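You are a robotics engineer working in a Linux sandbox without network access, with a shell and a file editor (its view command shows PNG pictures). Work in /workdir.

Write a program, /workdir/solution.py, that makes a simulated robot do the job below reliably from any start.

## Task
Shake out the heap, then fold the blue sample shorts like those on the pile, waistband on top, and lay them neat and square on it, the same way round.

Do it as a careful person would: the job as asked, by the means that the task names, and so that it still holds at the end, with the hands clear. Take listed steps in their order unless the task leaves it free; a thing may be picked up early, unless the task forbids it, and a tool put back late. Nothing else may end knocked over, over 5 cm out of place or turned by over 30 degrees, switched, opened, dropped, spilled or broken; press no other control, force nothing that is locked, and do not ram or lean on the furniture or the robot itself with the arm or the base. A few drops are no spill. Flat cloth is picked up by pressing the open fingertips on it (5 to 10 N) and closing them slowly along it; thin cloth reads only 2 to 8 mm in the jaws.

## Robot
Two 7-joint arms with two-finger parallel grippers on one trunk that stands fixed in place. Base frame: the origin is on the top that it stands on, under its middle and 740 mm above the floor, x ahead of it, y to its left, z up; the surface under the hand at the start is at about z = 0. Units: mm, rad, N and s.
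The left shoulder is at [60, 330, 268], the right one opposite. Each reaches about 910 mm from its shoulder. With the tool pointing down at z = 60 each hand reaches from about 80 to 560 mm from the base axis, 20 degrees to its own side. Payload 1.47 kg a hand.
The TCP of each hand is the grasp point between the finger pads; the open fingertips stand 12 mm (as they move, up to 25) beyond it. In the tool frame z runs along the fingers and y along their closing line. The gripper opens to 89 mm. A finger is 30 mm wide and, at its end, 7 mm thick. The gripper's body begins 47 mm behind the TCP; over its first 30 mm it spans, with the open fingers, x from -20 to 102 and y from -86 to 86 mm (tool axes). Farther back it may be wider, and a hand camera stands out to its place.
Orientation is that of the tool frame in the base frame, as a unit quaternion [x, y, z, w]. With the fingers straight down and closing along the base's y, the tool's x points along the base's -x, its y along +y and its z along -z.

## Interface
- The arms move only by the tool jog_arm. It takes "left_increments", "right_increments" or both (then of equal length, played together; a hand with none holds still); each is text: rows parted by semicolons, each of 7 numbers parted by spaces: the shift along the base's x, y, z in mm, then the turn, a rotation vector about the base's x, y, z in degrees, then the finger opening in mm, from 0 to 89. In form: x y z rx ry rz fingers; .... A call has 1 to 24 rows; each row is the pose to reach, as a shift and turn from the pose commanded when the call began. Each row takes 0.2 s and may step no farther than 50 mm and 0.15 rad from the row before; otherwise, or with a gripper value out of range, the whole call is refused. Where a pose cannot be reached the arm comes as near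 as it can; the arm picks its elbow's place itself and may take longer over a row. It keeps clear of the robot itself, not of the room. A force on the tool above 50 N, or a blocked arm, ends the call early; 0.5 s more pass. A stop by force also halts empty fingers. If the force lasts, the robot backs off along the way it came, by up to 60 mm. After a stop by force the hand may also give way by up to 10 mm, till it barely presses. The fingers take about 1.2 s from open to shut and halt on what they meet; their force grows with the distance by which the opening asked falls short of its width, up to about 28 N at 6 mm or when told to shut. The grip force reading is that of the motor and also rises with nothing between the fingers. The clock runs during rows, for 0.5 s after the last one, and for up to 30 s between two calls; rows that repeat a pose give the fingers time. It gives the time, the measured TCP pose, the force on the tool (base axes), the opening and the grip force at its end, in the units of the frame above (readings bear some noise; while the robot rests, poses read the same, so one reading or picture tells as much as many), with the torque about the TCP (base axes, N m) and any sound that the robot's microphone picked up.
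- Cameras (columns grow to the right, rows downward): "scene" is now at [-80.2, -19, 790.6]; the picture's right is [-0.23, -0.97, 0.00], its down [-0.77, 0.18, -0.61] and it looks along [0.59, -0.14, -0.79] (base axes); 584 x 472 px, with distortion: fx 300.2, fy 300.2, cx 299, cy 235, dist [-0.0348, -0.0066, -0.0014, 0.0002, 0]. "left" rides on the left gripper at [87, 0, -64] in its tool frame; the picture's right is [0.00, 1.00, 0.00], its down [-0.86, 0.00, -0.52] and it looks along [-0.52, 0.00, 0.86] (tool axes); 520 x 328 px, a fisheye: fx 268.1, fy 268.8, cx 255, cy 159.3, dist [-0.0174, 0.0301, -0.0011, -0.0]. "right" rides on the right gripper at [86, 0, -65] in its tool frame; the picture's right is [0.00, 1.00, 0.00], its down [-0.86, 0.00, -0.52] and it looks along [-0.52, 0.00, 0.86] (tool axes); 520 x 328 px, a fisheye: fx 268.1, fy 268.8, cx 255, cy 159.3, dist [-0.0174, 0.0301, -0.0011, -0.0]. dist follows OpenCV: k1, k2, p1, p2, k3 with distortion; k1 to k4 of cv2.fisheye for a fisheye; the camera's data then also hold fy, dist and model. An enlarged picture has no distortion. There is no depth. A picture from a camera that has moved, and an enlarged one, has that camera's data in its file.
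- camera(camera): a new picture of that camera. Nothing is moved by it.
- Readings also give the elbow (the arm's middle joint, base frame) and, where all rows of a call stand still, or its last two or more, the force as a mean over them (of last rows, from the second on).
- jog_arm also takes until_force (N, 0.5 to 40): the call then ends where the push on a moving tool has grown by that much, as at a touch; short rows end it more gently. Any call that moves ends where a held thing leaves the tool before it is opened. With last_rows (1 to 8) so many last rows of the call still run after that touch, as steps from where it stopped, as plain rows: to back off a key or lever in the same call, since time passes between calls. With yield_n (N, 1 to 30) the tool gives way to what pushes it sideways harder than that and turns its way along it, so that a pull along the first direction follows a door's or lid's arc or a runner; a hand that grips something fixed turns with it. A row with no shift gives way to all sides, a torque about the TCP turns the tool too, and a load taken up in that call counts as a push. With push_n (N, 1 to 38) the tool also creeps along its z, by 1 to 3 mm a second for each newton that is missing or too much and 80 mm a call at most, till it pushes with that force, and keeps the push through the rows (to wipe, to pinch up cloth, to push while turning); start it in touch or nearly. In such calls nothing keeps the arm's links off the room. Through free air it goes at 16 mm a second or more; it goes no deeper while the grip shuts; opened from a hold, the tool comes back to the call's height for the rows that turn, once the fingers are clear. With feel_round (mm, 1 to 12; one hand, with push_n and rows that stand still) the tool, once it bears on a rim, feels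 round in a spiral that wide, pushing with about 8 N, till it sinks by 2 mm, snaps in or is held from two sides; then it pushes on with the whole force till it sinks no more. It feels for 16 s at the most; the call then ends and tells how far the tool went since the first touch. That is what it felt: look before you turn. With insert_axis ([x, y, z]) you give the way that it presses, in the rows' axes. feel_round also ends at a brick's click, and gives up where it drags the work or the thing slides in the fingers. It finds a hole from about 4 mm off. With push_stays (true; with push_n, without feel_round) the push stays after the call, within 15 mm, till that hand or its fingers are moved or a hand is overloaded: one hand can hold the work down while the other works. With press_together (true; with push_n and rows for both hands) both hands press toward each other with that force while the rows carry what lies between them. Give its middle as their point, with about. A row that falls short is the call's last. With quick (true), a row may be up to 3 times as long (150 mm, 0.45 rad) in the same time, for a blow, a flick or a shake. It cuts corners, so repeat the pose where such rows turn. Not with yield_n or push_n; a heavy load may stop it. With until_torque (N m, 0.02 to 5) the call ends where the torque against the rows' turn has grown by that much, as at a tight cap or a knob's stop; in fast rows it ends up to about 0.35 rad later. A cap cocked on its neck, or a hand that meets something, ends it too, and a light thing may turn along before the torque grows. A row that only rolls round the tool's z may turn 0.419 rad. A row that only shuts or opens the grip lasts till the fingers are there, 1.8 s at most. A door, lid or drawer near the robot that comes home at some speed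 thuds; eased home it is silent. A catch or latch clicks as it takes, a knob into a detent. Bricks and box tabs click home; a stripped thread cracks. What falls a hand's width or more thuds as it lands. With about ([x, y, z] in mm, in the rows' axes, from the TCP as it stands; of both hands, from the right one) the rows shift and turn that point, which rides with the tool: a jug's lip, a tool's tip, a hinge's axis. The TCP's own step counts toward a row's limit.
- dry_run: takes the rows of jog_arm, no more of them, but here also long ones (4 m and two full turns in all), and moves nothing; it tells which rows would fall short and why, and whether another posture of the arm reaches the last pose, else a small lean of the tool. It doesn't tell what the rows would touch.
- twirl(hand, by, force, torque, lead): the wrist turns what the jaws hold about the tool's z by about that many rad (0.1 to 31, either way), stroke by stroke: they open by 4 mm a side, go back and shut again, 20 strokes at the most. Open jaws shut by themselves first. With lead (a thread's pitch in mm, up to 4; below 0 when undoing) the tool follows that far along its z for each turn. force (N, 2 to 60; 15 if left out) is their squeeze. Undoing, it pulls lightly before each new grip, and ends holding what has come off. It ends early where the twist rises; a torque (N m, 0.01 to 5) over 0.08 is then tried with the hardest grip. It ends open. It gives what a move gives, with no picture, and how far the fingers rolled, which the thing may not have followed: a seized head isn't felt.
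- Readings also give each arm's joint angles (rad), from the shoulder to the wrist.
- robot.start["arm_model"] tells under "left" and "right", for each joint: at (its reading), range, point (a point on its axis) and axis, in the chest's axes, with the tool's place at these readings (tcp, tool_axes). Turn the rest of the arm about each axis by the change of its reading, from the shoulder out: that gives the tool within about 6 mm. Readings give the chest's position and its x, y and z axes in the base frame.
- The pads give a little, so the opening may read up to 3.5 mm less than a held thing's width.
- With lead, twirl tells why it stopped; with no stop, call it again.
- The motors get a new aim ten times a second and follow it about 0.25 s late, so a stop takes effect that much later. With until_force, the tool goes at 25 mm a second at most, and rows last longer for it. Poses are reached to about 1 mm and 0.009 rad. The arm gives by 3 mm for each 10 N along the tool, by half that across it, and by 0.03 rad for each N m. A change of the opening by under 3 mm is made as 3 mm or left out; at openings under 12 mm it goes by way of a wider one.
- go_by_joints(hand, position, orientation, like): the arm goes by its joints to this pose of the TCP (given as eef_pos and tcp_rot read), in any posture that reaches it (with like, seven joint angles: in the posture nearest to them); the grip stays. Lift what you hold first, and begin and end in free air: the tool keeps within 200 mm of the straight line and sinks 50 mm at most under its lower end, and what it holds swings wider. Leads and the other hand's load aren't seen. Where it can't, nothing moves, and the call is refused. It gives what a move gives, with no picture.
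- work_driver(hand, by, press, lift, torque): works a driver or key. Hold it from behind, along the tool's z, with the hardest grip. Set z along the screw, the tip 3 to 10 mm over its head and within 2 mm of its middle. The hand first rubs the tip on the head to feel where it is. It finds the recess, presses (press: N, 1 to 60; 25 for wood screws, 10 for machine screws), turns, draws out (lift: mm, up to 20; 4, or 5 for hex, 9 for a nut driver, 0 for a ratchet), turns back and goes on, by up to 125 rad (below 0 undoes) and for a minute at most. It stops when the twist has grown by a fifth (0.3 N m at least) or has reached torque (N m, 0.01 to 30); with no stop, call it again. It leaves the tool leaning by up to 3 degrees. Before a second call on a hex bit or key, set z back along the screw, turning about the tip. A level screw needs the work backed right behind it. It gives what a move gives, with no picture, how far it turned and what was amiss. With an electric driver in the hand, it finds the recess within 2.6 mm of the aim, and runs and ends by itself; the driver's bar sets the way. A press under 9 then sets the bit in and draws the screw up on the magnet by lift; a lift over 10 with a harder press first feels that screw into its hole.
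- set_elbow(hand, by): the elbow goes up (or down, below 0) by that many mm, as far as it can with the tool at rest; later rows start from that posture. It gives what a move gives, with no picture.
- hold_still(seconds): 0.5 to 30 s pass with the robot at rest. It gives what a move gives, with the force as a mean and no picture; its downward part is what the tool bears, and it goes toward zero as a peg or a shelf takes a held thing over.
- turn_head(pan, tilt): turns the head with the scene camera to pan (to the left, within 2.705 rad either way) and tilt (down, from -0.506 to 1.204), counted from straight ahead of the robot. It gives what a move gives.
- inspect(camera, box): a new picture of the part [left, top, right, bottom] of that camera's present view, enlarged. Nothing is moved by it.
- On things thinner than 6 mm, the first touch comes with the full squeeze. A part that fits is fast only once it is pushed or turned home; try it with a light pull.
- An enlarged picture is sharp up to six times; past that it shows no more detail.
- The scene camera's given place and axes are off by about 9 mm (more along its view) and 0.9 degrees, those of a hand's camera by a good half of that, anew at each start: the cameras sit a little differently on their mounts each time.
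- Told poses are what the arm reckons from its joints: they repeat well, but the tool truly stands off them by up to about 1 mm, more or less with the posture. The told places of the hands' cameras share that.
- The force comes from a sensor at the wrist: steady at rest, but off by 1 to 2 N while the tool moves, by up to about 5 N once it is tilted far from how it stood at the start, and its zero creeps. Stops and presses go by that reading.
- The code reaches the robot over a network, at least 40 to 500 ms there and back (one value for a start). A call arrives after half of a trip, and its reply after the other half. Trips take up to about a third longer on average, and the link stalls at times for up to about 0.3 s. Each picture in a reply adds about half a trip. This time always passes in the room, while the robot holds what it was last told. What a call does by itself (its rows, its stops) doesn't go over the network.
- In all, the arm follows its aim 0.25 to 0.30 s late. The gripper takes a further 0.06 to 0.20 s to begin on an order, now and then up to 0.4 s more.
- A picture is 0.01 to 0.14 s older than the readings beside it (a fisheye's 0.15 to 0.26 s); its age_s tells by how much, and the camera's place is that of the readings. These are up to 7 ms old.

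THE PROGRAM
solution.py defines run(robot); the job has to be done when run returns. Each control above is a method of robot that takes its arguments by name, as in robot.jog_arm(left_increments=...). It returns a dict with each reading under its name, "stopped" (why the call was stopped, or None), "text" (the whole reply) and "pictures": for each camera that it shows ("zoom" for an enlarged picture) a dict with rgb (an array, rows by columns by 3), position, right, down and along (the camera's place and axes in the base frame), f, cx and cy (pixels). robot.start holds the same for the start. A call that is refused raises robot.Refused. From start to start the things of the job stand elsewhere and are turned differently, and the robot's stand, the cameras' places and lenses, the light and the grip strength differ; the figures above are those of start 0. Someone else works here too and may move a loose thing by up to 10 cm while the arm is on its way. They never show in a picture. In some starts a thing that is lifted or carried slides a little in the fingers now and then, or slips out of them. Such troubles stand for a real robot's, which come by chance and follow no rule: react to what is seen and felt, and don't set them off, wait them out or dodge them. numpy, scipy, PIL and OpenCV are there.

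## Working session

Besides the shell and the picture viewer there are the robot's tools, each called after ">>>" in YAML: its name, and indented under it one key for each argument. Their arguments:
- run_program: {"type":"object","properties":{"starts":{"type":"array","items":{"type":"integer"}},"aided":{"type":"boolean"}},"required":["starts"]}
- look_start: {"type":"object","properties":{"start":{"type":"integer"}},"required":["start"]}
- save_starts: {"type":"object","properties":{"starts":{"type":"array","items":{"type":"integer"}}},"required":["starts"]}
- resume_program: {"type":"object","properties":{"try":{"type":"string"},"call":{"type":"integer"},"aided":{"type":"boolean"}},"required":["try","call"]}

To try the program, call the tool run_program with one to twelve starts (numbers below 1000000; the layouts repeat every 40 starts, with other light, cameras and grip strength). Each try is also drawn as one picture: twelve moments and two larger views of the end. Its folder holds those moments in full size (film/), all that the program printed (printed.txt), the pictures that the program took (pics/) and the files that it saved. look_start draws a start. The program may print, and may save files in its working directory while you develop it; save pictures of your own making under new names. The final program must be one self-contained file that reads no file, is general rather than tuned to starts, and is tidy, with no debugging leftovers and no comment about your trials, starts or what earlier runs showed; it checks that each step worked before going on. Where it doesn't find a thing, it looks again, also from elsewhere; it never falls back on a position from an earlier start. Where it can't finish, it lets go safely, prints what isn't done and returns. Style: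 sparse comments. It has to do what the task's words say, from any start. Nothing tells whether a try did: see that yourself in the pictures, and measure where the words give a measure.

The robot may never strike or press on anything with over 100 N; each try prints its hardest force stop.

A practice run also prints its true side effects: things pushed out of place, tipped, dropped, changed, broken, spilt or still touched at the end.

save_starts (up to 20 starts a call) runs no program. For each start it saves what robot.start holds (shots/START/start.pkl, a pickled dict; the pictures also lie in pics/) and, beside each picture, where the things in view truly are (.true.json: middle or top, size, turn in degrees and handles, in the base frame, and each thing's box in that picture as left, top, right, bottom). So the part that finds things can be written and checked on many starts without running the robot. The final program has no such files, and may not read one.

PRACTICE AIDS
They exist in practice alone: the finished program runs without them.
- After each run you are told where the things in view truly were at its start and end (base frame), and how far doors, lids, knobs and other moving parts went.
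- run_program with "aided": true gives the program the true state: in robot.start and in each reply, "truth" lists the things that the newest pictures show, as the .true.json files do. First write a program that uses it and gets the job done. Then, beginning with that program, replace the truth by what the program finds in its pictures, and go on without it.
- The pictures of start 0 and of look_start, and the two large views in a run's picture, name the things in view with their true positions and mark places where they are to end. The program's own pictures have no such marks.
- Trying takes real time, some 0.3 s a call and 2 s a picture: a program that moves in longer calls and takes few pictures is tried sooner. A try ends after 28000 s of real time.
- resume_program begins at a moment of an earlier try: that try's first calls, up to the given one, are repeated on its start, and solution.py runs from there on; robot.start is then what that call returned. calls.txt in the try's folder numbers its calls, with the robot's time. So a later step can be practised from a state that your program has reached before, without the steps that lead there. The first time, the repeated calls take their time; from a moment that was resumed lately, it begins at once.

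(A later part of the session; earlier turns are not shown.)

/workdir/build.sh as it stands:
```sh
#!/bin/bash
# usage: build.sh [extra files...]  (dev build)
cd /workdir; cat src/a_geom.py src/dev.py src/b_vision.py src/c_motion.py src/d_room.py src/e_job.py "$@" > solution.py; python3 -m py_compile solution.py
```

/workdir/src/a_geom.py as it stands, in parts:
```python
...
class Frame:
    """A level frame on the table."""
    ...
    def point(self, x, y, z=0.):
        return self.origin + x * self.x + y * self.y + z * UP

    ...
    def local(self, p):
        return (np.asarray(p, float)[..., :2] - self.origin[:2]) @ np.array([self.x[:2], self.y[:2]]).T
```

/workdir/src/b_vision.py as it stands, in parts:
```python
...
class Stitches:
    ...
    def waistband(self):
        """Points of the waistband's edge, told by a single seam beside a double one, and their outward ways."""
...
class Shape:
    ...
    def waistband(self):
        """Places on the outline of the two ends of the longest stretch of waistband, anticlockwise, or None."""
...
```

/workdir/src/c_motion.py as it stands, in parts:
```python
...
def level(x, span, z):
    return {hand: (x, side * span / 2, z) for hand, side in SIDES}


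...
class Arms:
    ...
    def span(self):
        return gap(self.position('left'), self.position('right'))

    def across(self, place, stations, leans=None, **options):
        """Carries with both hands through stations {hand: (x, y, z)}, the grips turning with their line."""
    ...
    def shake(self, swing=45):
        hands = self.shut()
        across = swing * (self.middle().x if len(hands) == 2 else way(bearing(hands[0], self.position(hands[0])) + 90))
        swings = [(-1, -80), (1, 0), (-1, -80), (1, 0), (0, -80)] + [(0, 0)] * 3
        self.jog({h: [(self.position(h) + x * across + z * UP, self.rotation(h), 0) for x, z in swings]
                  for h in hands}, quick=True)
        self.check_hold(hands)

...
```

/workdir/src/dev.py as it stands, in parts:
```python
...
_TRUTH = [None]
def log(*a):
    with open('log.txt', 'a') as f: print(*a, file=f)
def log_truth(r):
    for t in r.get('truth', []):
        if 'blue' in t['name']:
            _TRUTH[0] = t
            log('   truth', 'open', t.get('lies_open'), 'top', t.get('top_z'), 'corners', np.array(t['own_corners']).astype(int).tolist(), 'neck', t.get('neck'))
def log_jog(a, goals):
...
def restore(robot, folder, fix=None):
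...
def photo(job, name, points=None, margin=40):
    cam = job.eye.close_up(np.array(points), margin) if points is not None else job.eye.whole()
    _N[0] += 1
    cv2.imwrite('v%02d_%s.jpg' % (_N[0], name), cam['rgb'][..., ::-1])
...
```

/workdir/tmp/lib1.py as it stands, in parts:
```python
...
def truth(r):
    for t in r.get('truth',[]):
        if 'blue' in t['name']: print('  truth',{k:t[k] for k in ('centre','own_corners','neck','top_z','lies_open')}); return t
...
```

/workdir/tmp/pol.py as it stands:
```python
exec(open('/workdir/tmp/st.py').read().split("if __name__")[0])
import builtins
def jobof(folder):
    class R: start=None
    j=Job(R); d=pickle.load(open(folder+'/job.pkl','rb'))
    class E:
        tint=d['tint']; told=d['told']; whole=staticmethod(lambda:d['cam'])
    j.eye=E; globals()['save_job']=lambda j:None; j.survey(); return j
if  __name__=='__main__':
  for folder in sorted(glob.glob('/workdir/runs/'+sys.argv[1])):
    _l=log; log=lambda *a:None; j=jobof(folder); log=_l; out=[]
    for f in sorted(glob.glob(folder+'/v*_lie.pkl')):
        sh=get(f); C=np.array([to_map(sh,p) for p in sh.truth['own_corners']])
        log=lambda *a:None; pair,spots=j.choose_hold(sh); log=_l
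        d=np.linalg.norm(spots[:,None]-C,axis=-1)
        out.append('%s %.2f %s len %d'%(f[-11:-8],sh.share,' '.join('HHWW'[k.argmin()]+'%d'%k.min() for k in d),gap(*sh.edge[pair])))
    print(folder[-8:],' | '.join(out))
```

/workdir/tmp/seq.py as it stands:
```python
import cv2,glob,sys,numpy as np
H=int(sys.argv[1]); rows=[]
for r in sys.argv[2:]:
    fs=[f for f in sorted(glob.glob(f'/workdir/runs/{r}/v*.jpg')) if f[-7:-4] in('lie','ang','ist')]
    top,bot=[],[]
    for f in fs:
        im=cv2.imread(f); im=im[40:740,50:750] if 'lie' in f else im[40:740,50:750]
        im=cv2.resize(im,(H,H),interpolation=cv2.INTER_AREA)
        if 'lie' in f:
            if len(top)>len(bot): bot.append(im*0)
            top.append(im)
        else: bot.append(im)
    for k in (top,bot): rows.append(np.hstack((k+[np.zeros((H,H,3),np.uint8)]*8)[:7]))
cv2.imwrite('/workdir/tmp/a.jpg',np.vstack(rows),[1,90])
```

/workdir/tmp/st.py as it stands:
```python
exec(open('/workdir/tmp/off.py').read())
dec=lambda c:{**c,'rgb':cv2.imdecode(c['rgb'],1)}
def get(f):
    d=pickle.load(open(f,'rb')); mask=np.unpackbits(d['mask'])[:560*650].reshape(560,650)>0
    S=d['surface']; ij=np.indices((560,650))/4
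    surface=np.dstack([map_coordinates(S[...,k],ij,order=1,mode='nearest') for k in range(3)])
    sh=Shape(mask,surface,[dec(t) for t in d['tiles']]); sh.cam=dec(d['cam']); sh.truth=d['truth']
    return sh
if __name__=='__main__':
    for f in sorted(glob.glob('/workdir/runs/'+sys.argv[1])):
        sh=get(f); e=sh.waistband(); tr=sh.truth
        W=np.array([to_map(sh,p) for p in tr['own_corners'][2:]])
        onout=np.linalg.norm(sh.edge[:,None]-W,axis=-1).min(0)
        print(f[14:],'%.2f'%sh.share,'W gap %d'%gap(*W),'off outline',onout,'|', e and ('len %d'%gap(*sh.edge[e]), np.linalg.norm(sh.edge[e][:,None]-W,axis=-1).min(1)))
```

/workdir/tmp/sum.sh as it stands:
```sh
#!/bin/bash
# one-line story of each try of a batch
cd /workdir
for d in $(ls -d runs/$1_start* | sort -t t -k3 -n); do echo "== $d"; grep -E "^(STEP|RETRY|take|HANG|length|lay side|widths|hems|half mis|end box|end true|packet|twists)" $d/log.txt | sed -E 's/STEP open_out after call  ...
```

>>> run_program:
  starts: [0,1,3,4,5,8,11,12,22,27,32,35]
  aided: true

```text
start 0: the program ran to its end; ended at 222 s after 109 calls; force stops 0; side effects: none; picture: runs/030_start0/film.png
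truly, at the start (base frame, mm): blue sample shorts middle [486.0, -188.0, 32.0], its own corners (two of the hem, then the upper outer ends) [[429.0, -188.0, 1.0], [538.0, -258.0, 2.0], [548.0, -199.0, 2.0], [459.0, -96.0, 1.0]], the middle of its top edge [565.0, -115.0, 4.0], 23% lying open; folded shorts middle [239.0, 113.0, 30.0], turned 153.0 degrees; folded shorts middle [242.0, 105.0, 14.0], turned 151.0 degrees; sample board middle [241.0, 107.0, 3.0], turned 152.0 degrees; graded nest leaflet middle [541.0, -827.0, 120.0], turned 135.0 degrees
truly, at the end (base frame, mm): blue sample shorts middle [402.0, -134.0, 18.0], its own corners (two of the hem, then the upper outer ends) [[218.0, -91.0, 2.0], [721.0, -188.0, 11.0], [416.0, -115.0, 1.0], [206.0, -80.0, 44.0]], the middle of its top edge [323.0, -102.0, 1.0], 46% lying open
Trying again: a pinch came up empty.
The shorts lie folded on the pile.

start 1: the program ran to its end; ended at 190 s after 103 calls; force stops 0; side effects: none; picture: runs/030_start1/film.png
truly, at the start (base frame, mm): blue sample shorts middle [524.0, -144.0, 28.0], its own corners (two of the hem, then the upper outer ends) [[550.0, -163.0, 1.0], [476.0, -102.0, 1.0], [492.0, -101.0, 15.0], [528.0, -96.0, 1.0]], the middle of its top edge [455.0, -100.0, 41.0], 24% lying open; folded shorts middle [234.0, 145.0, 30.0], turned 150.0 degrees; folded shorts middle [236.0, 137.0, 14.0], turned 148.0 degrees; sample board middle [236.0, 139.0, 3.0], turned 149.0 degrees; graded nest leaflet middle [578.0, -790.0, 120.0], turned 135.0 degrees
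truly, at the end (base frame, mm): blue sample shorts middle [558.0, -114.0, 5.0], its own corners (two of the hem, then the upper outer ends) [[321.0, -197.0, 2.0], [522.0, 189.0, 14.0], [788.0, -79.0, 1.0], [628.0, -332.0, 10.0]], the middle of its top edge [711.0, -211.0, 2.0], 92% lying open
The shorts lie folded on the pile.

start 3: the program ran to its end; ended at 213 s after 90 calls; force stops 1, the hardest at 50 N; side effects: none; picture: runs/030_start3/film.png
truly, at the start (base frame, mm): blue sample shorts middle [311.0, -177.0, 32.0], its own corners (two of the hem, then the upper outer ends) [[271.0, -136.0, 1.0], [299.0, -263.0, 2.0], [348.0, -228.0, 2.0], [358.0, -92.0, 1.0]], the middle of its top edge [419.0, -180.0, 4.0], 23% lying open; folded shorts middle [306.0, 154.0, 30.0], turned 82.0 degrees; folded shorts middle [299.0, 148.0, 14.0], turned 80.0 degrees; sample board middle [301.0, 149.0, 3.0], turned 81.0 degrees
truly, at the end (base frame, mm): blue sample shorts middle [277.0, 61.0, 31.0], its own corners (two of the hem, then the upper outer ends) [[141.0, -216.0, 15.0], [470.0, 194.0, 44.0], [264.0, 258.0, 9.0], [416.0, 24.0, 48.0]], the middle of its top edge [353.0, 151.0, 39.0], 53% lying open
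Trying again: the hands did not get where they should.
Trying again: a pinch came up empty.
The shorts lie folded on the pile.

start 4: the program ran to its end; ended at 204 s after 101 calls; force stops 0; side effects: none; picture: runs/030_start4/film.png
truly, at the start (base frame, mm): blue sample shorts middle [325.0, -163.0, 32.0], its own corners (two of the hem, then the upper outer ends) [[365.0, -204.0, 1.0], [337.0, -77.0, 2.0], [288.0, -112.0, 2.0], [278.0, -248.0, 1.0]], the middle of its top edge [217.0, -160.0, 4.0], 23% lying open; folded shorts middle [306.0, 280.0, 30.0], turned 74.0 degrees
truly, at the end (base frame, mm): blue sample shorts middle [457.0, -24.0, 13.0], its own corners (two of the hem, then the upper outer ends) [[545.0, -218.0, 8.0], [469.0, 156.0, 20.0], [355.0, 119.0, 8.0], [285.0, -103.0, 2.0]], the middle of its top edge [341.0, 37.0, 2.0], 52% lying open; folded shorts middle [306.0, 280.0, 30.0], turned 74.0 degrees; folded shorts middle [299.0, 276.0, 14.0], turned 72.0 degrees; sample board middle [301.0, 277.0, 3.0], turned 73.0 degrees
Trying again: one leg lies over the other.
The shorts lie folded on the pile.

start 5: the program ran to its end; ended at 211 s after 96 calls; force stops 0; side effects: none; picture: runs/030_start5/film.png
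truly, at the start (base frame, mm): blue sample shorts middle [522.0, -134.0, 32.0], its own corners (two of the hem, then the upper outer ends) [[579.0, -134.0, 1.0], [469.0, -64.0, 2.0], [460.0, -123.0, 2.0], [548.0, -226.0, 1.0]], the middle of its top edge [443.0, -207.0, 4.0], 23% lying open; folded shorts middle [288.0, 97.0, 30.0], turned 146.0 degrees; folded shorts middle [290.0, 89.0, 14.0], turned 143.0 degrees; sample board middle [290.0, 90.0, 3.0], turned 145.0 degrees; graded nest leaflet middle [578.0, -791.0, 120.0], turned 135.0 degrees
truly, at the end (base frame, mm): blue sample shorts middle [393.0, -199.0, 13.0], its own corners (two of the hem, then the upper outer ends) [[246.0, -50.0, 25.0], [452.0, -445.0, 9.0], [574.0, -250.0, 3.0], [491.0, -42.0, 1.0]], the middle of its top edge [516.0, -115.0, 12.0], 55% lying open
The shorts lie folded on the pile.

start 8: the program ran to its end; ended at 236 s after 130 calls; force stops 0; side effects: none; picture: runs/030_start8/film.png
truly, at the start (base frame, mm): blue sample shorts middle [488.0, -180.0, 28.0], its own corners (two of the hem, then the upper outer ends) [[515.0, -200.0, 1.0], [441.0, -138.0, 1.0], [456.0, -137.0, 15.0], [493.0, -132.0, 1.0]], the middle of its top edge [420.0, -137.0, 41.0], 24% lying open; folded shorts middle [213.0, 167.0, 30.0], turned 135.0 degrees; folded shorts middle [214.0, 158.0, 14.0], turned 133.0 degrees; sample board middle [214.0, 160.0, 3.0], turned 134.0 degrees
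truly, at the end (base frame, mm): blue sample shorts middle [503.0, -125.0, 5.0], its own corners (two of the hem, then the upper outer ends) [[215.0, -219.0, 13.0], [485.0, 167.0, 10.0], [731.0, -93.0, 1.0], [561.0, -341.0, 16.0]], the middle of its top edge [655.0, -227.0, 2.0], 90% lying open
Trying again: a hand did not get to the cloth.
Trying again: a hand did not get to the cloth.
Trying again: a hand did not get to the cloth.
Trying again: a hand did not get to the cloth.
The shorts lie folded on the pile.

start 11: the program ran to its end; ended at 194 s after 93 calls; force stops 0; side effects: none; picture: runs/030_start11/film.png
truly, at the start (base frame, mm): blue sample shorts middle [484.0, -177.0, 28.0], its own corners (two of the hem, then the upper outer ends) [[458.0, -157.0, 1.0], [532.0, -219.0, 1.0], [517.0, -219.0, 15.0], [480.0, -225.0, 1.0]], the middle of its top edge [553.0, -220.0, 41.0], 24% lying open; folded shorts middle [214.0, 157.0, 30.0], turned 159.0 degrees; folded shorts middle [217.0, 149.0, 14.0], turned 156.0 degrees; sample board middle [217.0, 151.0, 3.0], turned 158.0 degrees
truly, at the end (base frame, mm): blue sample shorts middle [524.0, -121.0, 4.0], its own corners (two of the hem, then the upper outer ends) [[231.0, -220.0, 10.0], [503.0, 191.0, 0.0], [755.0, -92.0, 7.0], [596.0, -342.0, 14.0]], the middle of its top edge [680.0, -221.0, 2.0], 92% lying open
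The shorts lie folded on the pile.

start 12: the program ran to its end; ended at 248 s after 101 calls; force stops 0; side effects: none; picture: runs/030_start12/film.png
truly, at the start (base frame, mm): blue sample shorts middle [486.0, -169.0, 32.0], its own corners (two of the hem, then the upper outer ends) [[544.0, -169.0, 1.0], [434.0, -99.0, 2.0], [424.0, -158.0, 2.0], [513.0, -261.0, 1.0]], the middle of its top edge [408.0, -242.0, 4.0], 23% lying open; folded shorts middle [197.0, 114.0, 30.0], turned 134.0 degrees; graded nest leaflet middle [543.0, -826.0, 120.0], turned 135.0 degrees; folded shorts middle [197.0, 106.0, 14.0], turned 131.0 degrees; sample board middle [197.0, 108.0, 3.0], turned 133.0 degrees
truly, at the end (base frame, mm): blue sample shorts middle [384.0, -188.0, 11.0], its own corners (two of the hem, then the upper outer ends) [[293.0, -443.0, 35.0], [195.0, -9.0, 77.0], [484.0, -56.0, 1.0], [558.0, -247.0, 2.0]], the middle of its top edge [551.0, -134.0, 5.0], 66% lying open
The shorts lie folded on the pile.

start 22: the program ran to its end; ended at 222 s after 96 calls; force stops 1, the hardest at 62 N; side effects: none; picture: runs/030_start22/film.png
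truly, at the start (base frame, mm): blue sample shorts middle [325.0, -163.0, 32.0], its own corners (two of the hem, then the upper outer ends) [[365.0, -204.0, 1.0], [337.0, -77.0, 2.0], [288.0, -112.0, 2.0], [278.0, -248.0, 1.0]], the middle of its top edge [217.0, -160.0, 4.0], 23% lying open; folded shorts middle [316.0, 148.0, 30.0], turned 105.0 degrees; folded shorts middle [312.0, 140.0, 14.0], turned 102.0 degrees; sample board middle [313.0, 142.0, 3.0], turned 104.0 degrees
truly, at the end (base frame, mm): blue sample shorts middle [281.0, 65.0, 43.0], its own corners (two of the hem, then the upper outer ends) [[161.0, -219.0, 13.0], [246.0, 278.0, 23.0], [333.0, 224.0, 75.0], [344.0, 80.0, 39.0]], the middle of its top edge [250.0, 169.0, 39.0], 36% lying open
Trying again: the hands did not get where they should.
The shorts lie folded on the pile.

start 27: the program ran to its end; ended at 171 s after 84 calls; force stops 0; side effects: none; picture: runs/030_start27/film.png
truly, at the start (base frame, mm): blue sample shorts middle [484.0, -178.0, 28.0], its own corners (two of the hem, then the upper outer ends) [[457.0, -158.0, 1.0], [531.0, -220.0, 1.0], [516.0, -220.0, 15.0], [480.0, -225.0, 1.0]], the middle of its top edge [552.0, -221.0, 41.0], 24% lying open; folded shorts middle [176.0, 139.0, 30.0], turned 144.0 degrees; folded shorts middle [178.0, 131.0, 14.0], turned 141.0 degrees; sample board middle [177.0, 133.0, 3.0], turned 143.0 degrees
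truly, at the end (base frame, mm): blue sample shorts middle [521.0, -139.0, 5.0], its own corners (two of the hem, then the upper outer ends) [[494.0, 167.0, 13.0], [255.0, -215.0, 23.0], [607.0, -353.0, 9.0], [759.0, -118.0, 15.0]], the middle of its top edge [683.0, -237.0, 2.0], 91% lying open
The shorts lie folded on the pile.

start 32: the program ran to its end; ended at 245 s after 99 calls; force stops 0; side effects: none; picture: runs/030_start32/film.png
truly, at the start (base frame, mm): blue sample shorts middle [325.0, -163.0, 32.0], its own corners (two of the hem, then the upper outer ends) [[365.0, -204.0, 1.0], [337.0, -77.0, 2.0], [288.0, -112.0, 2.0], [278.0, -248.0, 1.0]], the middle of its top edge [217.0, -160.0, 4.0], 23% lying open; folded shorts middle [321.0, 201.0, 30.0], turned 67.0 degrees; folded shorts middle [314.0, 197.0, 14.0], turned 65.0 degrees; sample board middle [316.0, 198.0, 3.0], turned 66.0 degrees
truly, at the end (base frame, mm): blue sample shorts middle [288.0, -13.0, 16.0], its own corners (two of the hem, then the upper outer ends) [[408.0, 87.0, 7.0], [492.0, -149.0, 5.0], [187.0, -148.0, 35.0], [128.0, 112.0, 54.0]], the middle of its top edge [204.0, -7.0, 7.0], 66% lying open; folded shorts middle [321.0, 202.0, 30.0], turned 66.0 degrees
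The shorts lie folded on the pile.

start 35: the program ran to its end; ended at 220 s after 109 calls; force stops 0; side effects: none; picture: runs/030_start35/film.png
truly, at the start (base frame, mm): blue sample shorts middle [325.0, -163.0, 32.0], its own corners (two of the hem, then the upper outer ends) [[365.0, -204.0, 1.0], [337.0, -77.0, 2.0], [288.0, -112.0, 2.0], [278.0, -248.0, 1.0]], the middle of its top edge [217.0, -160.0, 4.0], 23% lying open; folded shorts middle [313.0, 160.0, 30.0], turned 93.0 degrees; folded shorts middle [308.0, 154.0, 14.0], turned 90.0 degrees; sample board middle [309.0, 155.0, 3.0], turned 92.0 degrees
truly, at the end (base frame, mm): blue sample shorts middle [241.0, -60.0, 19.0], its own corners (two of the hem, then the upper outer ends) [[217.0, 192.0, 39.0], [399.0, -61.0, 2.0], [205.0, -271.0, 29.0], [340.0, -71.0, 36.0]], the middle of its top edge [282.0, -160.0, 7.0], 47% lying open
Trying again: a pinch came up empty.
The shorts lie folded on the pile.
```

```bash
cd /workdir; tmp/sum.sh 030 | sed -E 's/take //g; s/ of \{[^}]*\} travel//g; s/lay side/s/g; s/length /L/g'; python3 tmp/seq.py 240 030_start0 030_start1 030_start5
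```

```text
== runs/030_start0
o15; one 0.29 left; HANG W- 375 513 242 25; o29; L475; two 0.54 455; HANG HW 480 345 27 192 21; s 1 435; o46; L510; two 0.61 486; HANG HH 479 9 15 346 349; s 1 435; o63; L460; two 0.69 356; HANG W- 430 64 326 38 199; s 1 435; o82; waist 0.56 187 side -1; twists [60, 120]; RETRY a pinch came up empty; o94; L372; one 0.56 left; HANG H- 569 1 367 527; o109; 
== runs/030_start1
o15; one 0.28 left; HANG -- 469 246 30 316; o30; L397; one 0.39 left; HANG -- 69 503 468 282; o45; L458; two 0.53 418; HANG -- 452 42 237 133 212; s 1 435; o63; L468; two 0.55 444; HANG HH 480 30 7 350 272; s 1 435; o81; waist 0.71 304 side -1; twists [60, 101]; HANG WW 275 356 381 35 20; s -1 -435; HALVE@100 t189; hems [363 367] [29 -40]; 
== runs/030_start3
o15; one 0.26 left; HANG W- 370 491 233 26; o29; L466; two 0.45 444; HANG HW 480 328 51 178 13; s 1 435; RETRY the hands did not get where they should; o47; one 0.63 left; HANG H- 11 560 528 369; o63; L517; two 0.48 477; HANG -H 475 19 286 87 246; s 1 435; o80; L525; two 0.61 458; RETRY a pinch came up empty; o90; 
== runs/030_start4
o15; one 0.29 left; HANG -- 251 268 239 237; o29; waist 0.28 243 side 1; twists [120, 60]; HANG -W 330 66 110 243 50; s 1 435; HALVE@46 t89; RETRY one leg lies over the other; o52; one 0.45 left; HANG W- 488 391 16 238; o68; L409; one 0.45 left; HANG -- 64 460 438 337; o83; L410; two 0.42 392; HANG -- 427 50 87 255 303; s -1 -369.75; o101; 
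== runs/030_start5
o15; one 0.29 right; HANG -W 254 403 226 50; o29; L321; one 0.37 left; HANG H- 448 38 349 422; o43; L445; two 0.41 429; HANG HH 479 19 31 319 304; s 1 435; o60; L411; two 0.76 388; HANG WH 480 367 29 181 41; s 1 435; o79; L425; two 0.62 401; HANG -H 479 77 37 302 312; s 1 435; o96; 
== runs/030_start8
o15; one 0.28 left; HANG -- 477 220 45 333; o29; waist 0.41 276 side -1; twists [120, 60]; RETRY a hand did not get to the cloth; o35; waist 0.41 270 side -1; twists [120, 60]; RETRY a hand did not get to the cloth; o41; waist 0.41 272 side -1; twists [120, 60]; RETRY a hand did not get to the cloth; o47; one 0.41 right; HANG -W 484 165 16 304; o62; L382; one 0.42 left; HANG -- 90 476 445 250; o76; L422; two 0.54 402; RETRY a hand did not get to the cloth; o86; L422; two 0.54 386; HANG H- 429 86 52 279 220; s 1 435; o104; waist 0.65 305 side -1; twists [60, 103]; HANG WW 271 376 356 35 9; s -1 -435; HALVE@125 t235; hems [367 369] [45 -48]; 
== runs/030_start11
o15; one 0.29 right; HANG -- 488 190 68 353; o29; L464; two 0.49 444; HANG -H 479 28 197 85 282; s 1 435; o47; L514; two 0.54 434; HANG H- 480 10 34 345 310; s 1 435; o67; waist 0.74 266 side -1; twists [60, 120]; HANG WW 261 395 393 26 10; s -1 -435; HALVE@88 t192; hems [376 369] [24 -57]; 
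== runs/030_start12
o15; one 0.29 right; HANG -- 314 411 226 65; o29; L353; one 0.42 right; HANG -- 465 82 366 449; o43; L425; two 0.37 406; HANG HH 479 22 48 303 298; s 1 435; o65; L428; two 0.65 320; HANG W- 396 124 320 42 168; s 1 435; o83; L389; two 0.54 330; HANG HH 480 24 8 340 355; s 1 435; o101; 
== runs/030_start22
o15; one 0.29 left; HANG -- 262 267 254 267; o29; L208; one 0.26 left; HANG -- 435 428 68 115; o44; L391; two 0.35 353; HANG HW 392 340 26 44 113; s 1 435; RETRY the hands did not get where they should; o62; one 0.51 left; HANG H- 17 562 523 362; o78; L495; two 0.38 436; HANG -H 479 27 66 165 176; s 1 435; o96; 
== runs/030_start27
o15; one 0.28 left; HANG -- 169 468 364 151; o29; L415; one 0.47 left; HANG H- 519 25 362 514; o44; L479; two 0.47 474; HANG HH 474 29 30 346 345; s 1 435; o60; waist 0.72 238 side -1; twists [60, 120]; HANG WW 212 391 380 20 14; s -1 -435; HALVE@79 t170; hems [373 375] [45 -37]; 
== runs/030_start32
o15; one 0.29 left; HANG -- 253 258 257 248; o30; L239; one 0.31 left; HANG -- 517 84 284 457; o44; L457; two 0.39 407; HANG WH 477 338 26 152 33; s 1 435; o61; L384; two 0.59 322; HANG H- 458 29 96 215 314; s 1 435; o80; L375; two 0.62 254; HANG WW 251 354 391 19 1; s 1 435; o99; 
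== runs/030_start35
o15; one 0.29 left; HANG -- 265 266 251 253; o29; L241; one 0.29 left; HANG -- 471 95 235 407; o43; L394; two 0.43 394; HANG -- 454 295 70 161 58; s 1 435; o60; L475; two 0.59 391; HANG HH 478 16 2 312 286; s 1 435; o78; waist 0.67 185 side -1; twists [120, 60]; RETRY a pinch came up empty; o89; L405; two 0.64 372; HANG -W 477 81 289 24 182; s 1 435; o109; 
```

View /workdir/tmp/a.jpg

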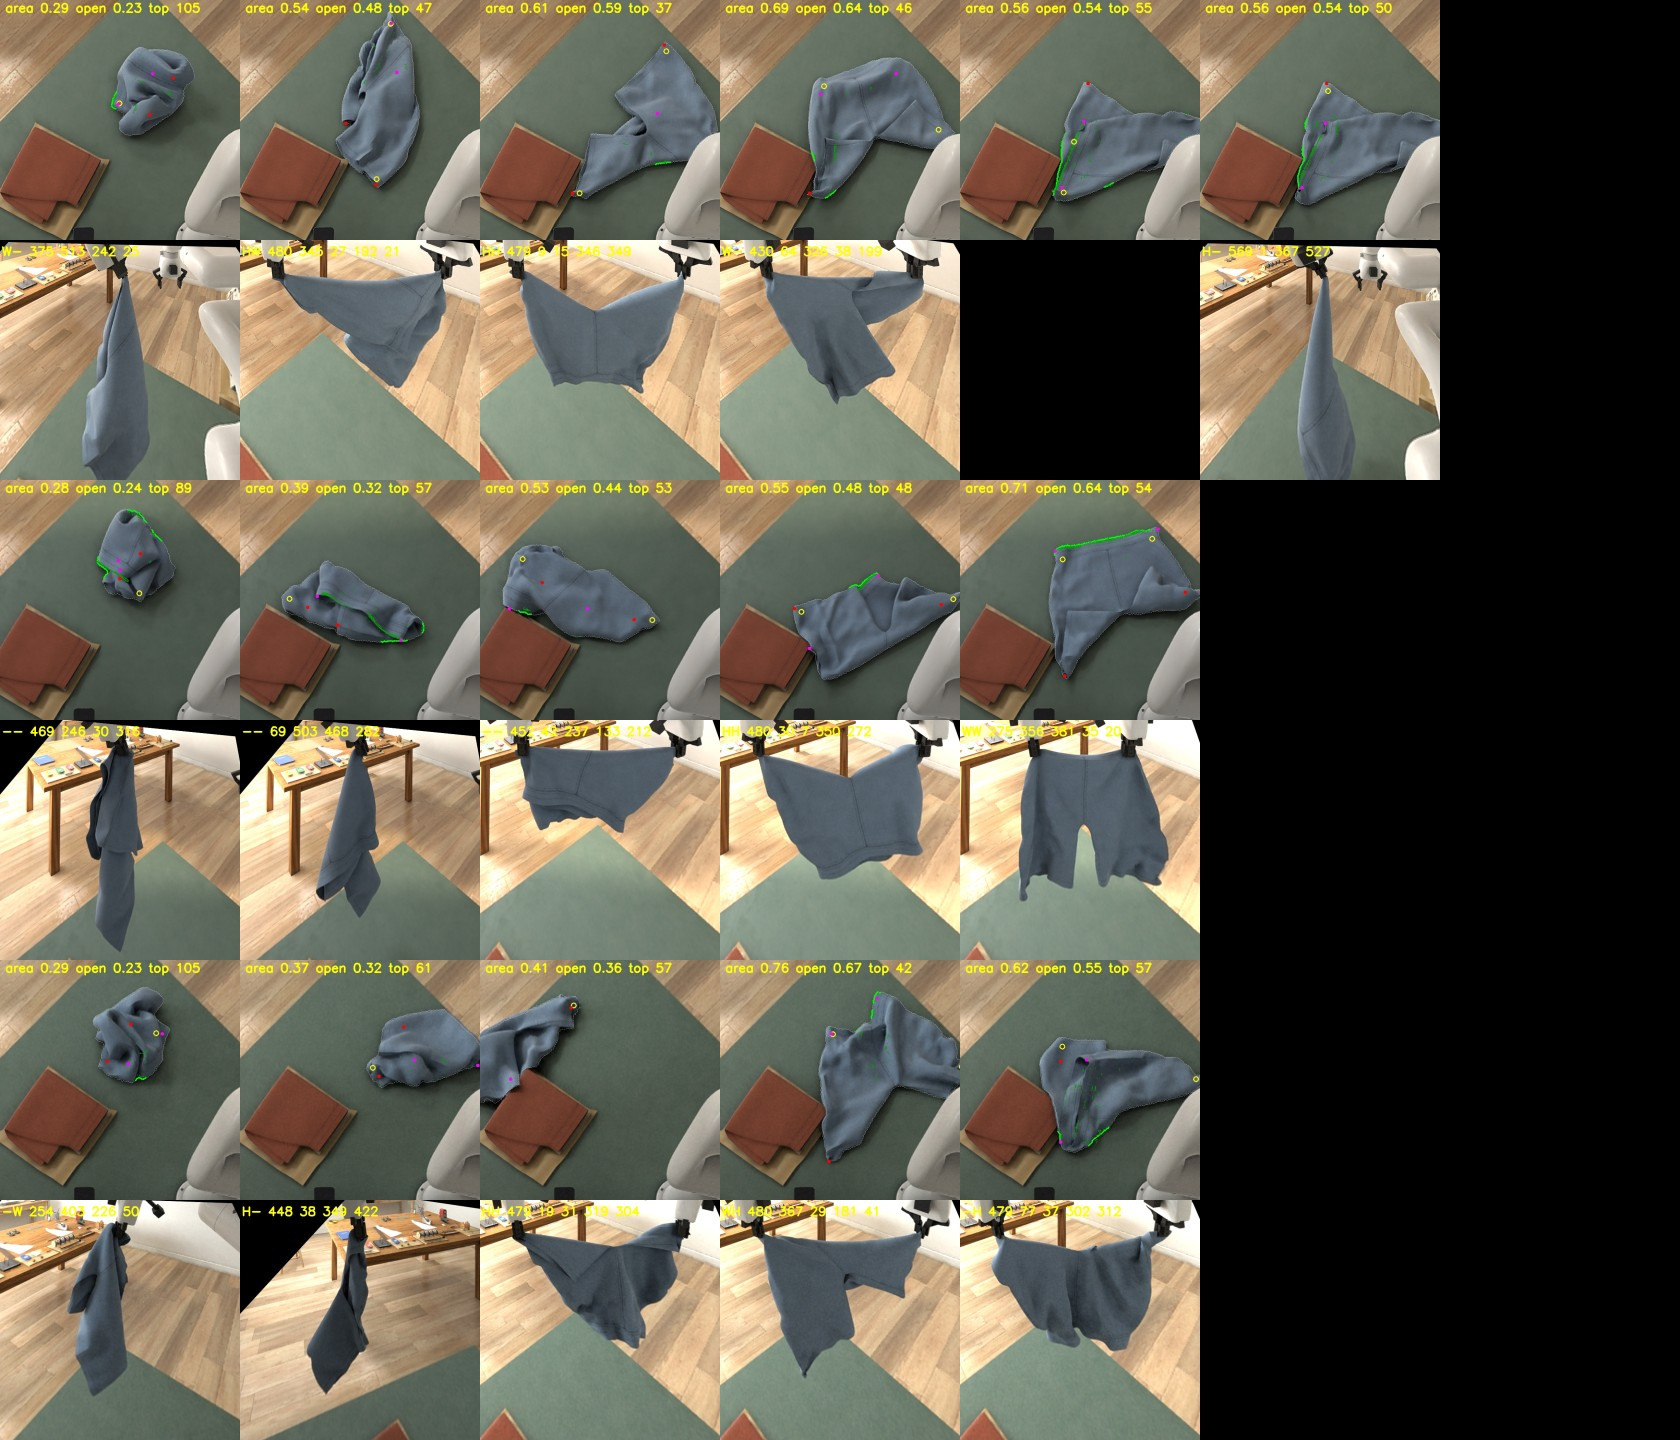

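```bash
cd /workdir; for s in 3 22; do grep -B7 "RETRY the hands" runs/030_start$s/log.txt | grep -v truth | cut -c1-250; done; grep -B4 -m1 "RETRY a hand" runs/030_start8/log.txt | cut -c1-330;  grep -B4 "RETRY a hand" runs/030_start8/log.txt | tail -5| cut -c1-330; python3 tmp/seq.py 230 030_start12 030_start32 030_start35
```

```text
l t89.0 [648. 218. 470.] err [-0. -1.  0.] face 78 [18. -3.] F [-0. -1. -0.] w 2.8 g 7.2 q -0.1 0.3 0.4 1.1 -0.1 1.5 1.6 el-390 562s
r t89.0 [ 598. -259.  470.] err [-0.  0. -0.] face 94 [9. 1.] F [-0.  2. -1.] w 4.8 g 24.5 q 0.1 0.2 0.0 1.1 -0.0 1.7 -1.5 el-376 562s
l t94.8 [240. 241.  63.] err [ 2. -0.  3.] face 79 [-17.   9.] F [2. 1. 8.] w 3.2 g 7.1 q -0.0 -0.4 0.5 2.9 0.2 1.0 1.7 el-197 595s
r t94.8 [ 194. -197.   40.] err [ 0. -1.  1.] face 94 [-16. -16.] F [1. 0. 1.] w 4.8 g 25.0 q 0.4 -0.2 0.4 2.9 0.1 0.9 -0.9 el-230 595s
l t96.2 [213. 244.  34.] err [25. -4. 28.] face 78 [-19.  10.] F [-1.  1.  4.] w 2.8 g 6.9 q -0.0 -0.3 0.5 2.8 0.2 1.0 1.7 el-208 607s
r t96.2 [ 167. -194.   33.] err [15. -1.  4.] face 94 [-16. -19.] F [-0.  0.  1.] w 4.4 g 24.8 q 0.4 -0.2 0.5 2.9 0.1 0.9 -0.9 el-236 607s
    ['stopped in row 2 (left hand): the force on the tool passed its limit at 50 N (the readings are from after the stop); the commanded pose is now the measured one']
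RETRY the hands did not get where they should
l t124.2 [628. 174. 470.] err [-0. -0.  0.] face -80 [16. -4.] F [-0. -2. -0.] w 4.9 g 28.3 q 0.1 0.3 0.2 1.1 -0.1 1.5 -1.1 el-386 874s
r t124.2 [ 587. -215.  470.] err [-1. -0. -0.] face 78 [7. 2.] F [ 0.  1. -1.] w 7.6 g 25.5 q 0.1 0.2 0.1 1.1 -0.0 1.7 -1.1 el-380 874s
l t129.7 [222. 217.  65.] err [ 7. -3.  8.] face -80 [-15.  11.] F [ 6. -3. 15.] w 5.1 g 27.7 q 0.3 -0.4 0.4 2.9 0.1 1.0 -0.9 el-193 918s
r t129.7 [ 181. -173.   40.] err [2. 2. 2.] face 78 [-12. -16.] F [2. 5. 2.] w 7.6 g 25.7 q 0.4 -0.3 0.6 2.9 0.2 0.9 -0.6 el-218 918s
l t130.8 [195. 220.  37.] err [28. -8. 31.] face -80 [-16.  13.] F [-1. -4.  1.] w 4.3 g 27.9 q 0.3 -0.3 0.4 2.9 0.1 1.0 -0.9 el-203 933s
r t130.8 [ 155. -170.   33.] err [20.  0.  6.] face 77 [-12. -17.] F [-0.  4.  2.] w 7.6 g 26.0 q 0.4 -0.2 0.6 2.9 0.2 0.9 -0.5 el-223 933s
    ['stopped in row 2 (left hand): the force on the tool passed its limit at 62 N (the readings are from after the stop); the commanded pose is now the measured one']
RETRY the hands did not get where they should
twists [120, 60]
l t50.5 [ 729. -124.   70.] err [-21.  38.  94.] face 16 [50.  7.] F [-1.  1. -1.] w 43.5 g 0.0 q 0.4 0.9 0.4 1.3 -1.4 0.9 1.8 el-673 336s
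r t50.5 [ 499. -194.   70.] err [  7. -14.  92.] face 15 [0. 0.] F [-0. -0. -1.] w 44.0 g 0.0 q 0.0 0.1 0.2 2.2 -0.0 0.9 0.0 el-196 336s
    ['left hand out of reach, approached as far as the arm can: row 7 (row 7: the arm would meet the other arm; short by 47.0 mm and 0.07 rad)', 'right hand out of reach, approached as far as the arm can: row 7 (row 7: the arm would meet the other arm; short by 20.0 mm and 0.017 rad)']
RETRY a hand did not get to the cloth
take two 0.54 402
l t139.3 [ 297. -156.   70.] err [ 2.  5. 82.] face 13 [-0. -0.] F [0. 0. 0.] w 43.5 g 0.0 q 0.7 0.3 0.5 1.9 -0.2 1.0 1.5 el-597 841s
r t139.3 [ 699. -142.   70.] err [ 0.  0. 80.] face -16 [-0. -0.] F [-0. -0.  0.] w 43.5 g 0.1 q 0.3 0.8 0.0 1.1 -0.0 1.2 0.6 el-350 841s
    ['left hand out of reach, approached as far as the arm can: row 7 (row 7: the arm would meet the other arm; short by 6.0 mm and 0.0 rad)']
RETRY a hand did not get to the cloth
```

View /workdir/tmp/a.jpg

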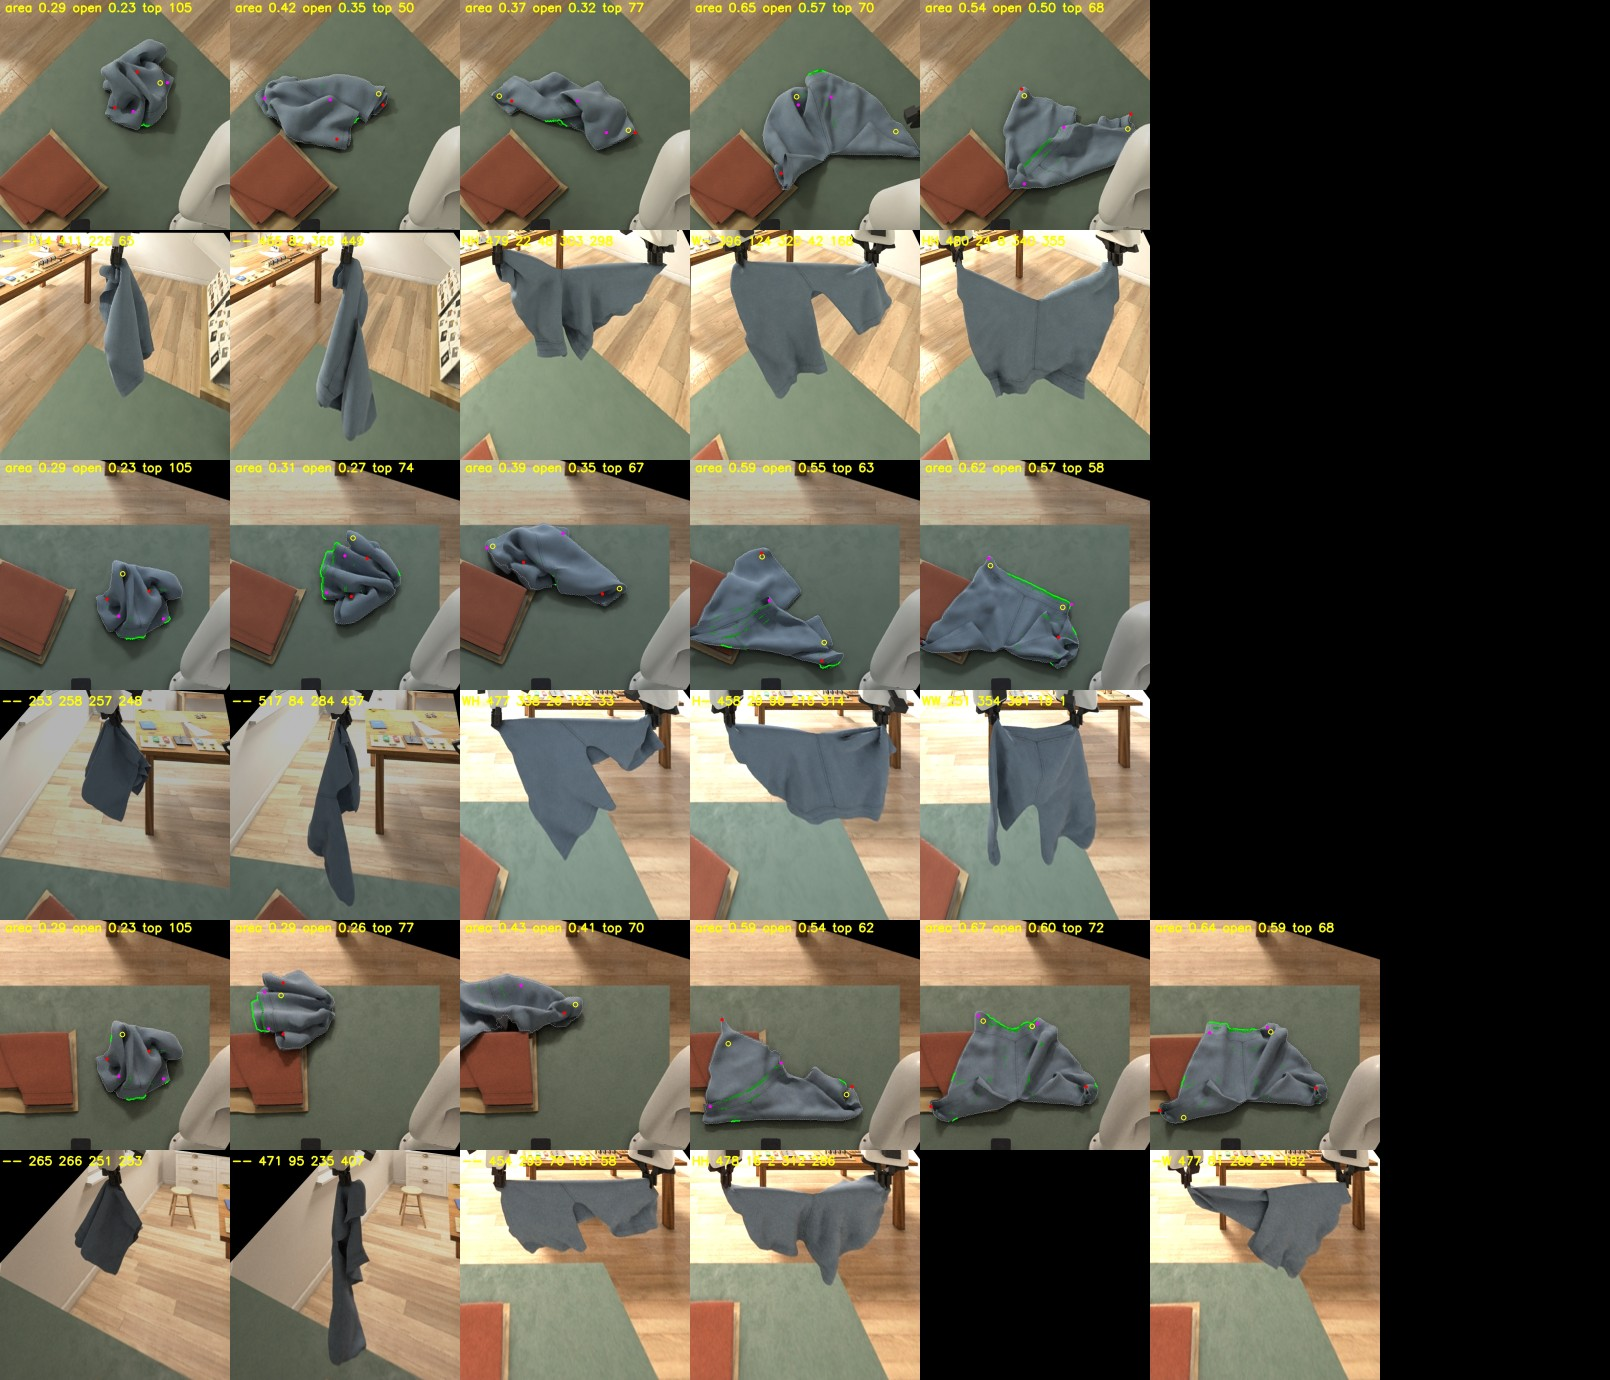

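```bash
cd /workdir; for s in 0 35 3; do grep -B8 "RETRY a pinch" runs/030_start$s/log.txt | grep -v truth | cut -c1-150; done; cat > tmp/t1.py <<'E'
exec(open('/workdir/tmp/pol.py').read().split("if  __name__")[0])
sh=get('/workdir/runs/030_start32/v09_lie.pkl'); e=sh.waistband(); print(e, sh.edge[e] if e else None, len(sh.edge), np.nonzero(np.diff(sh.band.astype(int)))[0], sh.corners, sh.fill[sh.corners]*100, sh.truth['own_corners'])
E
python3 tmp/t1.py; grep -n "" runs/030_start0/calls.txt | sed -n 52,64p; grep -A12 "HANG HH" runs/030_start0/log.txt | cut -c1-120 | head -12
```

```text
twists [60, 120]
l t160.8 [198. -53.  70.] err [-5.  2. -4.] face -11 [-0.  0.] F [-4.  3. -5.] w 44.5 g 0.5 q 0.4 0.1 0.8 2.5 -0.1 0.6 1.1 el-593 1031s
r t160.8 [347. -82.  70.] err [0. 0. 2.] face -11 [-1.  1.] F [ 4. -2.  4.] w 43.7 g 0.0 q 0.5 -0.0 0.2 2.6 0.0 0.6 0.9 el-187 1031s
l t162.9 [198. -53.  30.] err [-3.  4. -1.] face -11 [-1.  1.] F [-7.  8. -0.] w 45.2 g 4.8 q 0.5 0.2 0.7 2.5 -0.3 0.5 1.3 el-604 1049s
r t162.9 [347. -82.  30.] err [3. 2. 4.] face -11 [-1.  1.] F [ 7. -3. 12.] w 43.7 g 0.0 q 0.5 0.1 0.2 2.6 -0.0 0.5 0.9 el-221 1049s
l t185.1 [196. -49.  29.] err [ 1. -6.  1.] face -11 [-0. -1.] F [-10.   4.   9.] w 8.6 g 27.5 q 0.5 0.2 0.7 2.5 -0.3 0.5 1.3 el-603 1242s
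r t185.1 [350. -80.  34.] err [-1. -2.  3.] face -11 [-1.  1.] F [ 8. -5.  7.] w 0.8 g 0.1 q 0.5 0.1 0.2 2.6 -0.0 0.5 0.9 el-217 1242s
r t191.4 [349. -82.  38.] err [ 0.  0. -0.] face -11 [-1.  1.] F [ 9. -5.  8.] w 0.0 g 9.8 q 0.5 0.1 0.2 2.6 -0.0 0.5 0.9 el-216 1297s
RETRY a pinch came up empty
take waist 0.67 185 side -1
twists [120, 60]
l t156.4 [452.  57.  85.] err [-0. -0. -1.] face 84 [-0. -0.] F [ 0.  0. -0.] w 44.0 g 0.0 q 0.5 0.2 0.1 2.2 -0.0 0.7 2.1 el-361 1178s
r t156.4 [436. -91.  70.] err [ 1. -1.  0.] face 84 [0. 0.] F [-0.  0.  0.] w 44.0 g 0.0 q 0.5 0.2 0.0 2.3 -0.0 0.6 -0.9 el-349 1178s
l t157.4 [452.  57.  45.] err [ 2. -2.  8.] face 84 [ 0. -0.] F [-2.  2. 14.] w 46.1 g 2.9 q 0.5 0.3 0.1 2.2 -0.0 0.6 2.1 el-378 1183s
r t157.4 [436. -91.  30.] err [1. 1. 2.] face 84 [0. 0.] F [0. 0. 4.] w 44.4 g 0.2 q 0.6 0.3 -0.0 2.3 0.0 0.5 -0.9 el-370 1183s
l t161.8 [454.  56.  53.] err [ -1.   0. -10.] face 83 [ 0. -1.] F [-2.  1.  6.] w 0.0 g 23.2 q 0.5 0.3 0.1 2.2 -0.0 0.6 2.1 el-383 1217s
r t161.8 [437. -90.  32.] err [ 0.  1. -3.] face 84 [-0. -0.] F [-1.  0.  8.] w 4.1 g 27.5 q 0.6 0.3 -0.0 2.3 0.0 0.5 -0.9 el-372 1217s
RETRY a pinch came up empty
r t198.6 [ 190. -152.   70.] err [0. 0. 1.] face 123 [ 16. -26.] F [-0.  0.  0.] w 44.0 g 0.1 q 0.5 -0.4 0.9 2.9 -0.1 0.9 -0.8 el-170 1180s
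l t200.2 [482. 201.  30.] err [-0.  0.  1.] face 19 [-0. -0.] F [-0. -0.  0.] w 43.6 g 0.1 q 0.2 0.3 0.1 2.4 -0.0 0.5 0.7 el-383 1186s
r t200.2 [ 190. -152.   30.] err [0. 1. 2.] face 123 [ 16. -25.] F [-0. -1.  9.] w 44.4 g 0.3 q 0.3 -0.2 1.0 2.9 -0.3 0.8 -0.6 el-220 1186s
l t202.5 [481. 201.  31.] err [ 0.  0. -6.] face 19 [-0.  0.] F [0. 0. 0.] w 36.9 g 0.0 q 0.2 0.3 0.1 2.4 -0.0 0.5 0.7 el-388 1200s
r t202.5 [ 190. -151.   32.] err [0. 1. 1.] face 123 [ 16. -25.] F [ 0. -0.  4.] w 34.8 g 1.6 q 0.3 -0.2 1.0 2.9 -0.3 0.8 -0.6 el-218 1200s
    ['stopped in row 5 (left hand): the held thing left the tool; the commanded pose is now the measured one']
l t205.2 [482. 201.  24.] err [ 1. -1. -0.] face 19 [ 0. -0.] F [-0.  0.  8.] w 0.0 g 19.7 q 0.2 0.3 0.1 2.4 -0.0 0.5 0.7 el-388 1220s
r t205.2 [ 190. -150.   33.] err [ 1.  1. -0.] face 123 [ 16. -25.] F [-0.  1.  9.] w 6.8 g 20.2 q 0.3 -0.2 1.0 2.9 -0.3 0.8 -0.6 el-219 1220s
RETRY a pinch came up empty
[np.int64(28), np.int64(236)] [[ 164. -224.]
 [ 466.   40.]] 604 [ 59  70  99 208 590 592 593 594] [  0  28 106 236 386] [36. 43. 34. 24. 26.] [[207.0, 251.0, 39.0], [216.0, -171.0, 19.0], [314.0, -208.0, 16.0], [452.0, 41.0, 17.0]]
52:52 92.3 s jog_arm
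53:53 98.5 s jog_arm
54:54 100.0 s jog_arm
55:55 102.0 s jog_arm
56:56 105.8 s jog_arm
57:57 105.9 s inspect
58:58 110.1 s jog_arm
59:59 115.5 s jog_arm
60:60 116.2 s jog_arm
61:61 117.8 s jog_arm
62:62 120.3 s jog_arm
63:63 120.4 s camera
64:64 120.5 s inspect
HANG HH 479 9 15 346 349
arrange 12 (1, [ 265. -245.    0.] 18.0
lay side 1 of {1: 0, -1: 0} travel 435
l t110.1 [605. 117. 470.] err [-1. -0. -1.] face -95 [14. -6.] F [ 1. -0. -1.] w 3.9 g 27.7 q -0.3 0.4 1.0 1.1 -0.4 1.6 
r t110.1 [ 753. -338.  470.] err [-0. -0. -0.] face -37 [35. -0.] F [-0.  1. -1.] w 2.7 g 12.6 q 0.1 0.4 -0.1 1.1 0.1 1.
l t115.5 [216. -30.  58.] err [ 1.  1. -0.] face -94 [ 0. -0.] F [ 1.  0. -0.] w 3.9 g 28.0 q -0.7 -0.2 1.9 2.5 0.4 0.6 
r t115.5 [ 352. -448.   38.] err [0. 1. 0.] face -37 [0. 0.] F [0. 0. 0.] w 2.7 g 12.8 q -0.1 -0.1 -0.3 2.8 -0.1 0.4 0.3
l t116.2 [197. -36.  41.] err [-0. -0.  1.] face -95 [0. 0.] F [1. 0. 0.] w 3.9 g 28.3 q -0.7 -0.3 2.0 2.5 0.5 0.6 -0.8 
r t116.2 [ 333. -454.   33.] err [-0.  0.  0.] face -37 [-0.  0.] F [0. 0. 0.] w 2.7 g 12.4 q -0.1 -0.1 -0.3 2.9 -0.1 0.
l t117.8 [197. -36.  42.] err [-0. -0. -0.] face -95 [-0.  0.] F [ 0.  0. -0.] w 49.9 g 0.0 q -0.7 -0.3 2.0 2.5 0.5 0.6 
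r t117.8 [ 333. -454.   33.] err [-0. -0. -0.] face -37 [-0.  0.] F [-0.  0. -0.] w 49.9 g 0.1 q -0.1 -0.1 -0.3 2.9 -0.1
l t120.3 [450. 420. 380.] err [-0.  0.  0.] face 13 [-0.  0.] F [ 1.  0. -0.] w 88.9 g 0.1 q -0.6 -0.3 0.4 1.9 0.1 1.5 -
```

```bash
cd /workdir; cat > tmp/x3.py <<'E'


def run(robot):
    job = restore(robot, '030_start0'); arms = job.arms
    place = Frame((280, -230), 18); span = arms.span()
    def trial(name, start, way, step, hold=5):
        arms.across(place, [level(start[0], span, 470)], step=70, hold=0)
        arms.across(place, [level(start[0], span, start[1])], step=45, hold=hold)
        t0 = arms.last['clock']
        arms.across(place, [level(x, span, z) for x, z in way], step=step)
        t1 = arms.last['clock']
        photo(job, name, [place.point(x, y) for x in (0, 480) for y in (-240, 240)], 5)
        c = np.array(_TRUTH[0]['own_corners'])
        log('TRIAL', name, 'dur %.1f' % (t1 - t0), 'W', place.local(c[2:]).astype(int).tolist(), c[2:, 2], 'neck', place.local(_TRUTH[0]['neck']), 'open', _TRUTH[0]['lies_open'])
        arms.across(place, [level(200, span, 300), level(300, span, 520)], step=90)
        arms.shake()
    trial('fast100', (435, 395), [(340, 360), (180, 215), (40, 70), (10, 55)], 112)
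    trial('slow28', (435, 425), [(245, 240), (40, 70), (10, 55)], 28)
    trial('mid47', (435, 395), [(340, 360), (180, 215), (40, 70), (10, 55)], 47)
    trial('drag', (480, 390), [(400, 345), (250, 270), (40, 70), (10, 55)], 40)
    trial('fast140', (400, 420), [(290, 350), (190, 250), (100, 150), (40, 80), (10, 55)], 145)
    trial('fast100b', (435, 395), [(340, 360), (180, 215), (40, 70), (10, 55)], 112)
E
./build.sh tmp/x3.py
```

```text
(no output)
```

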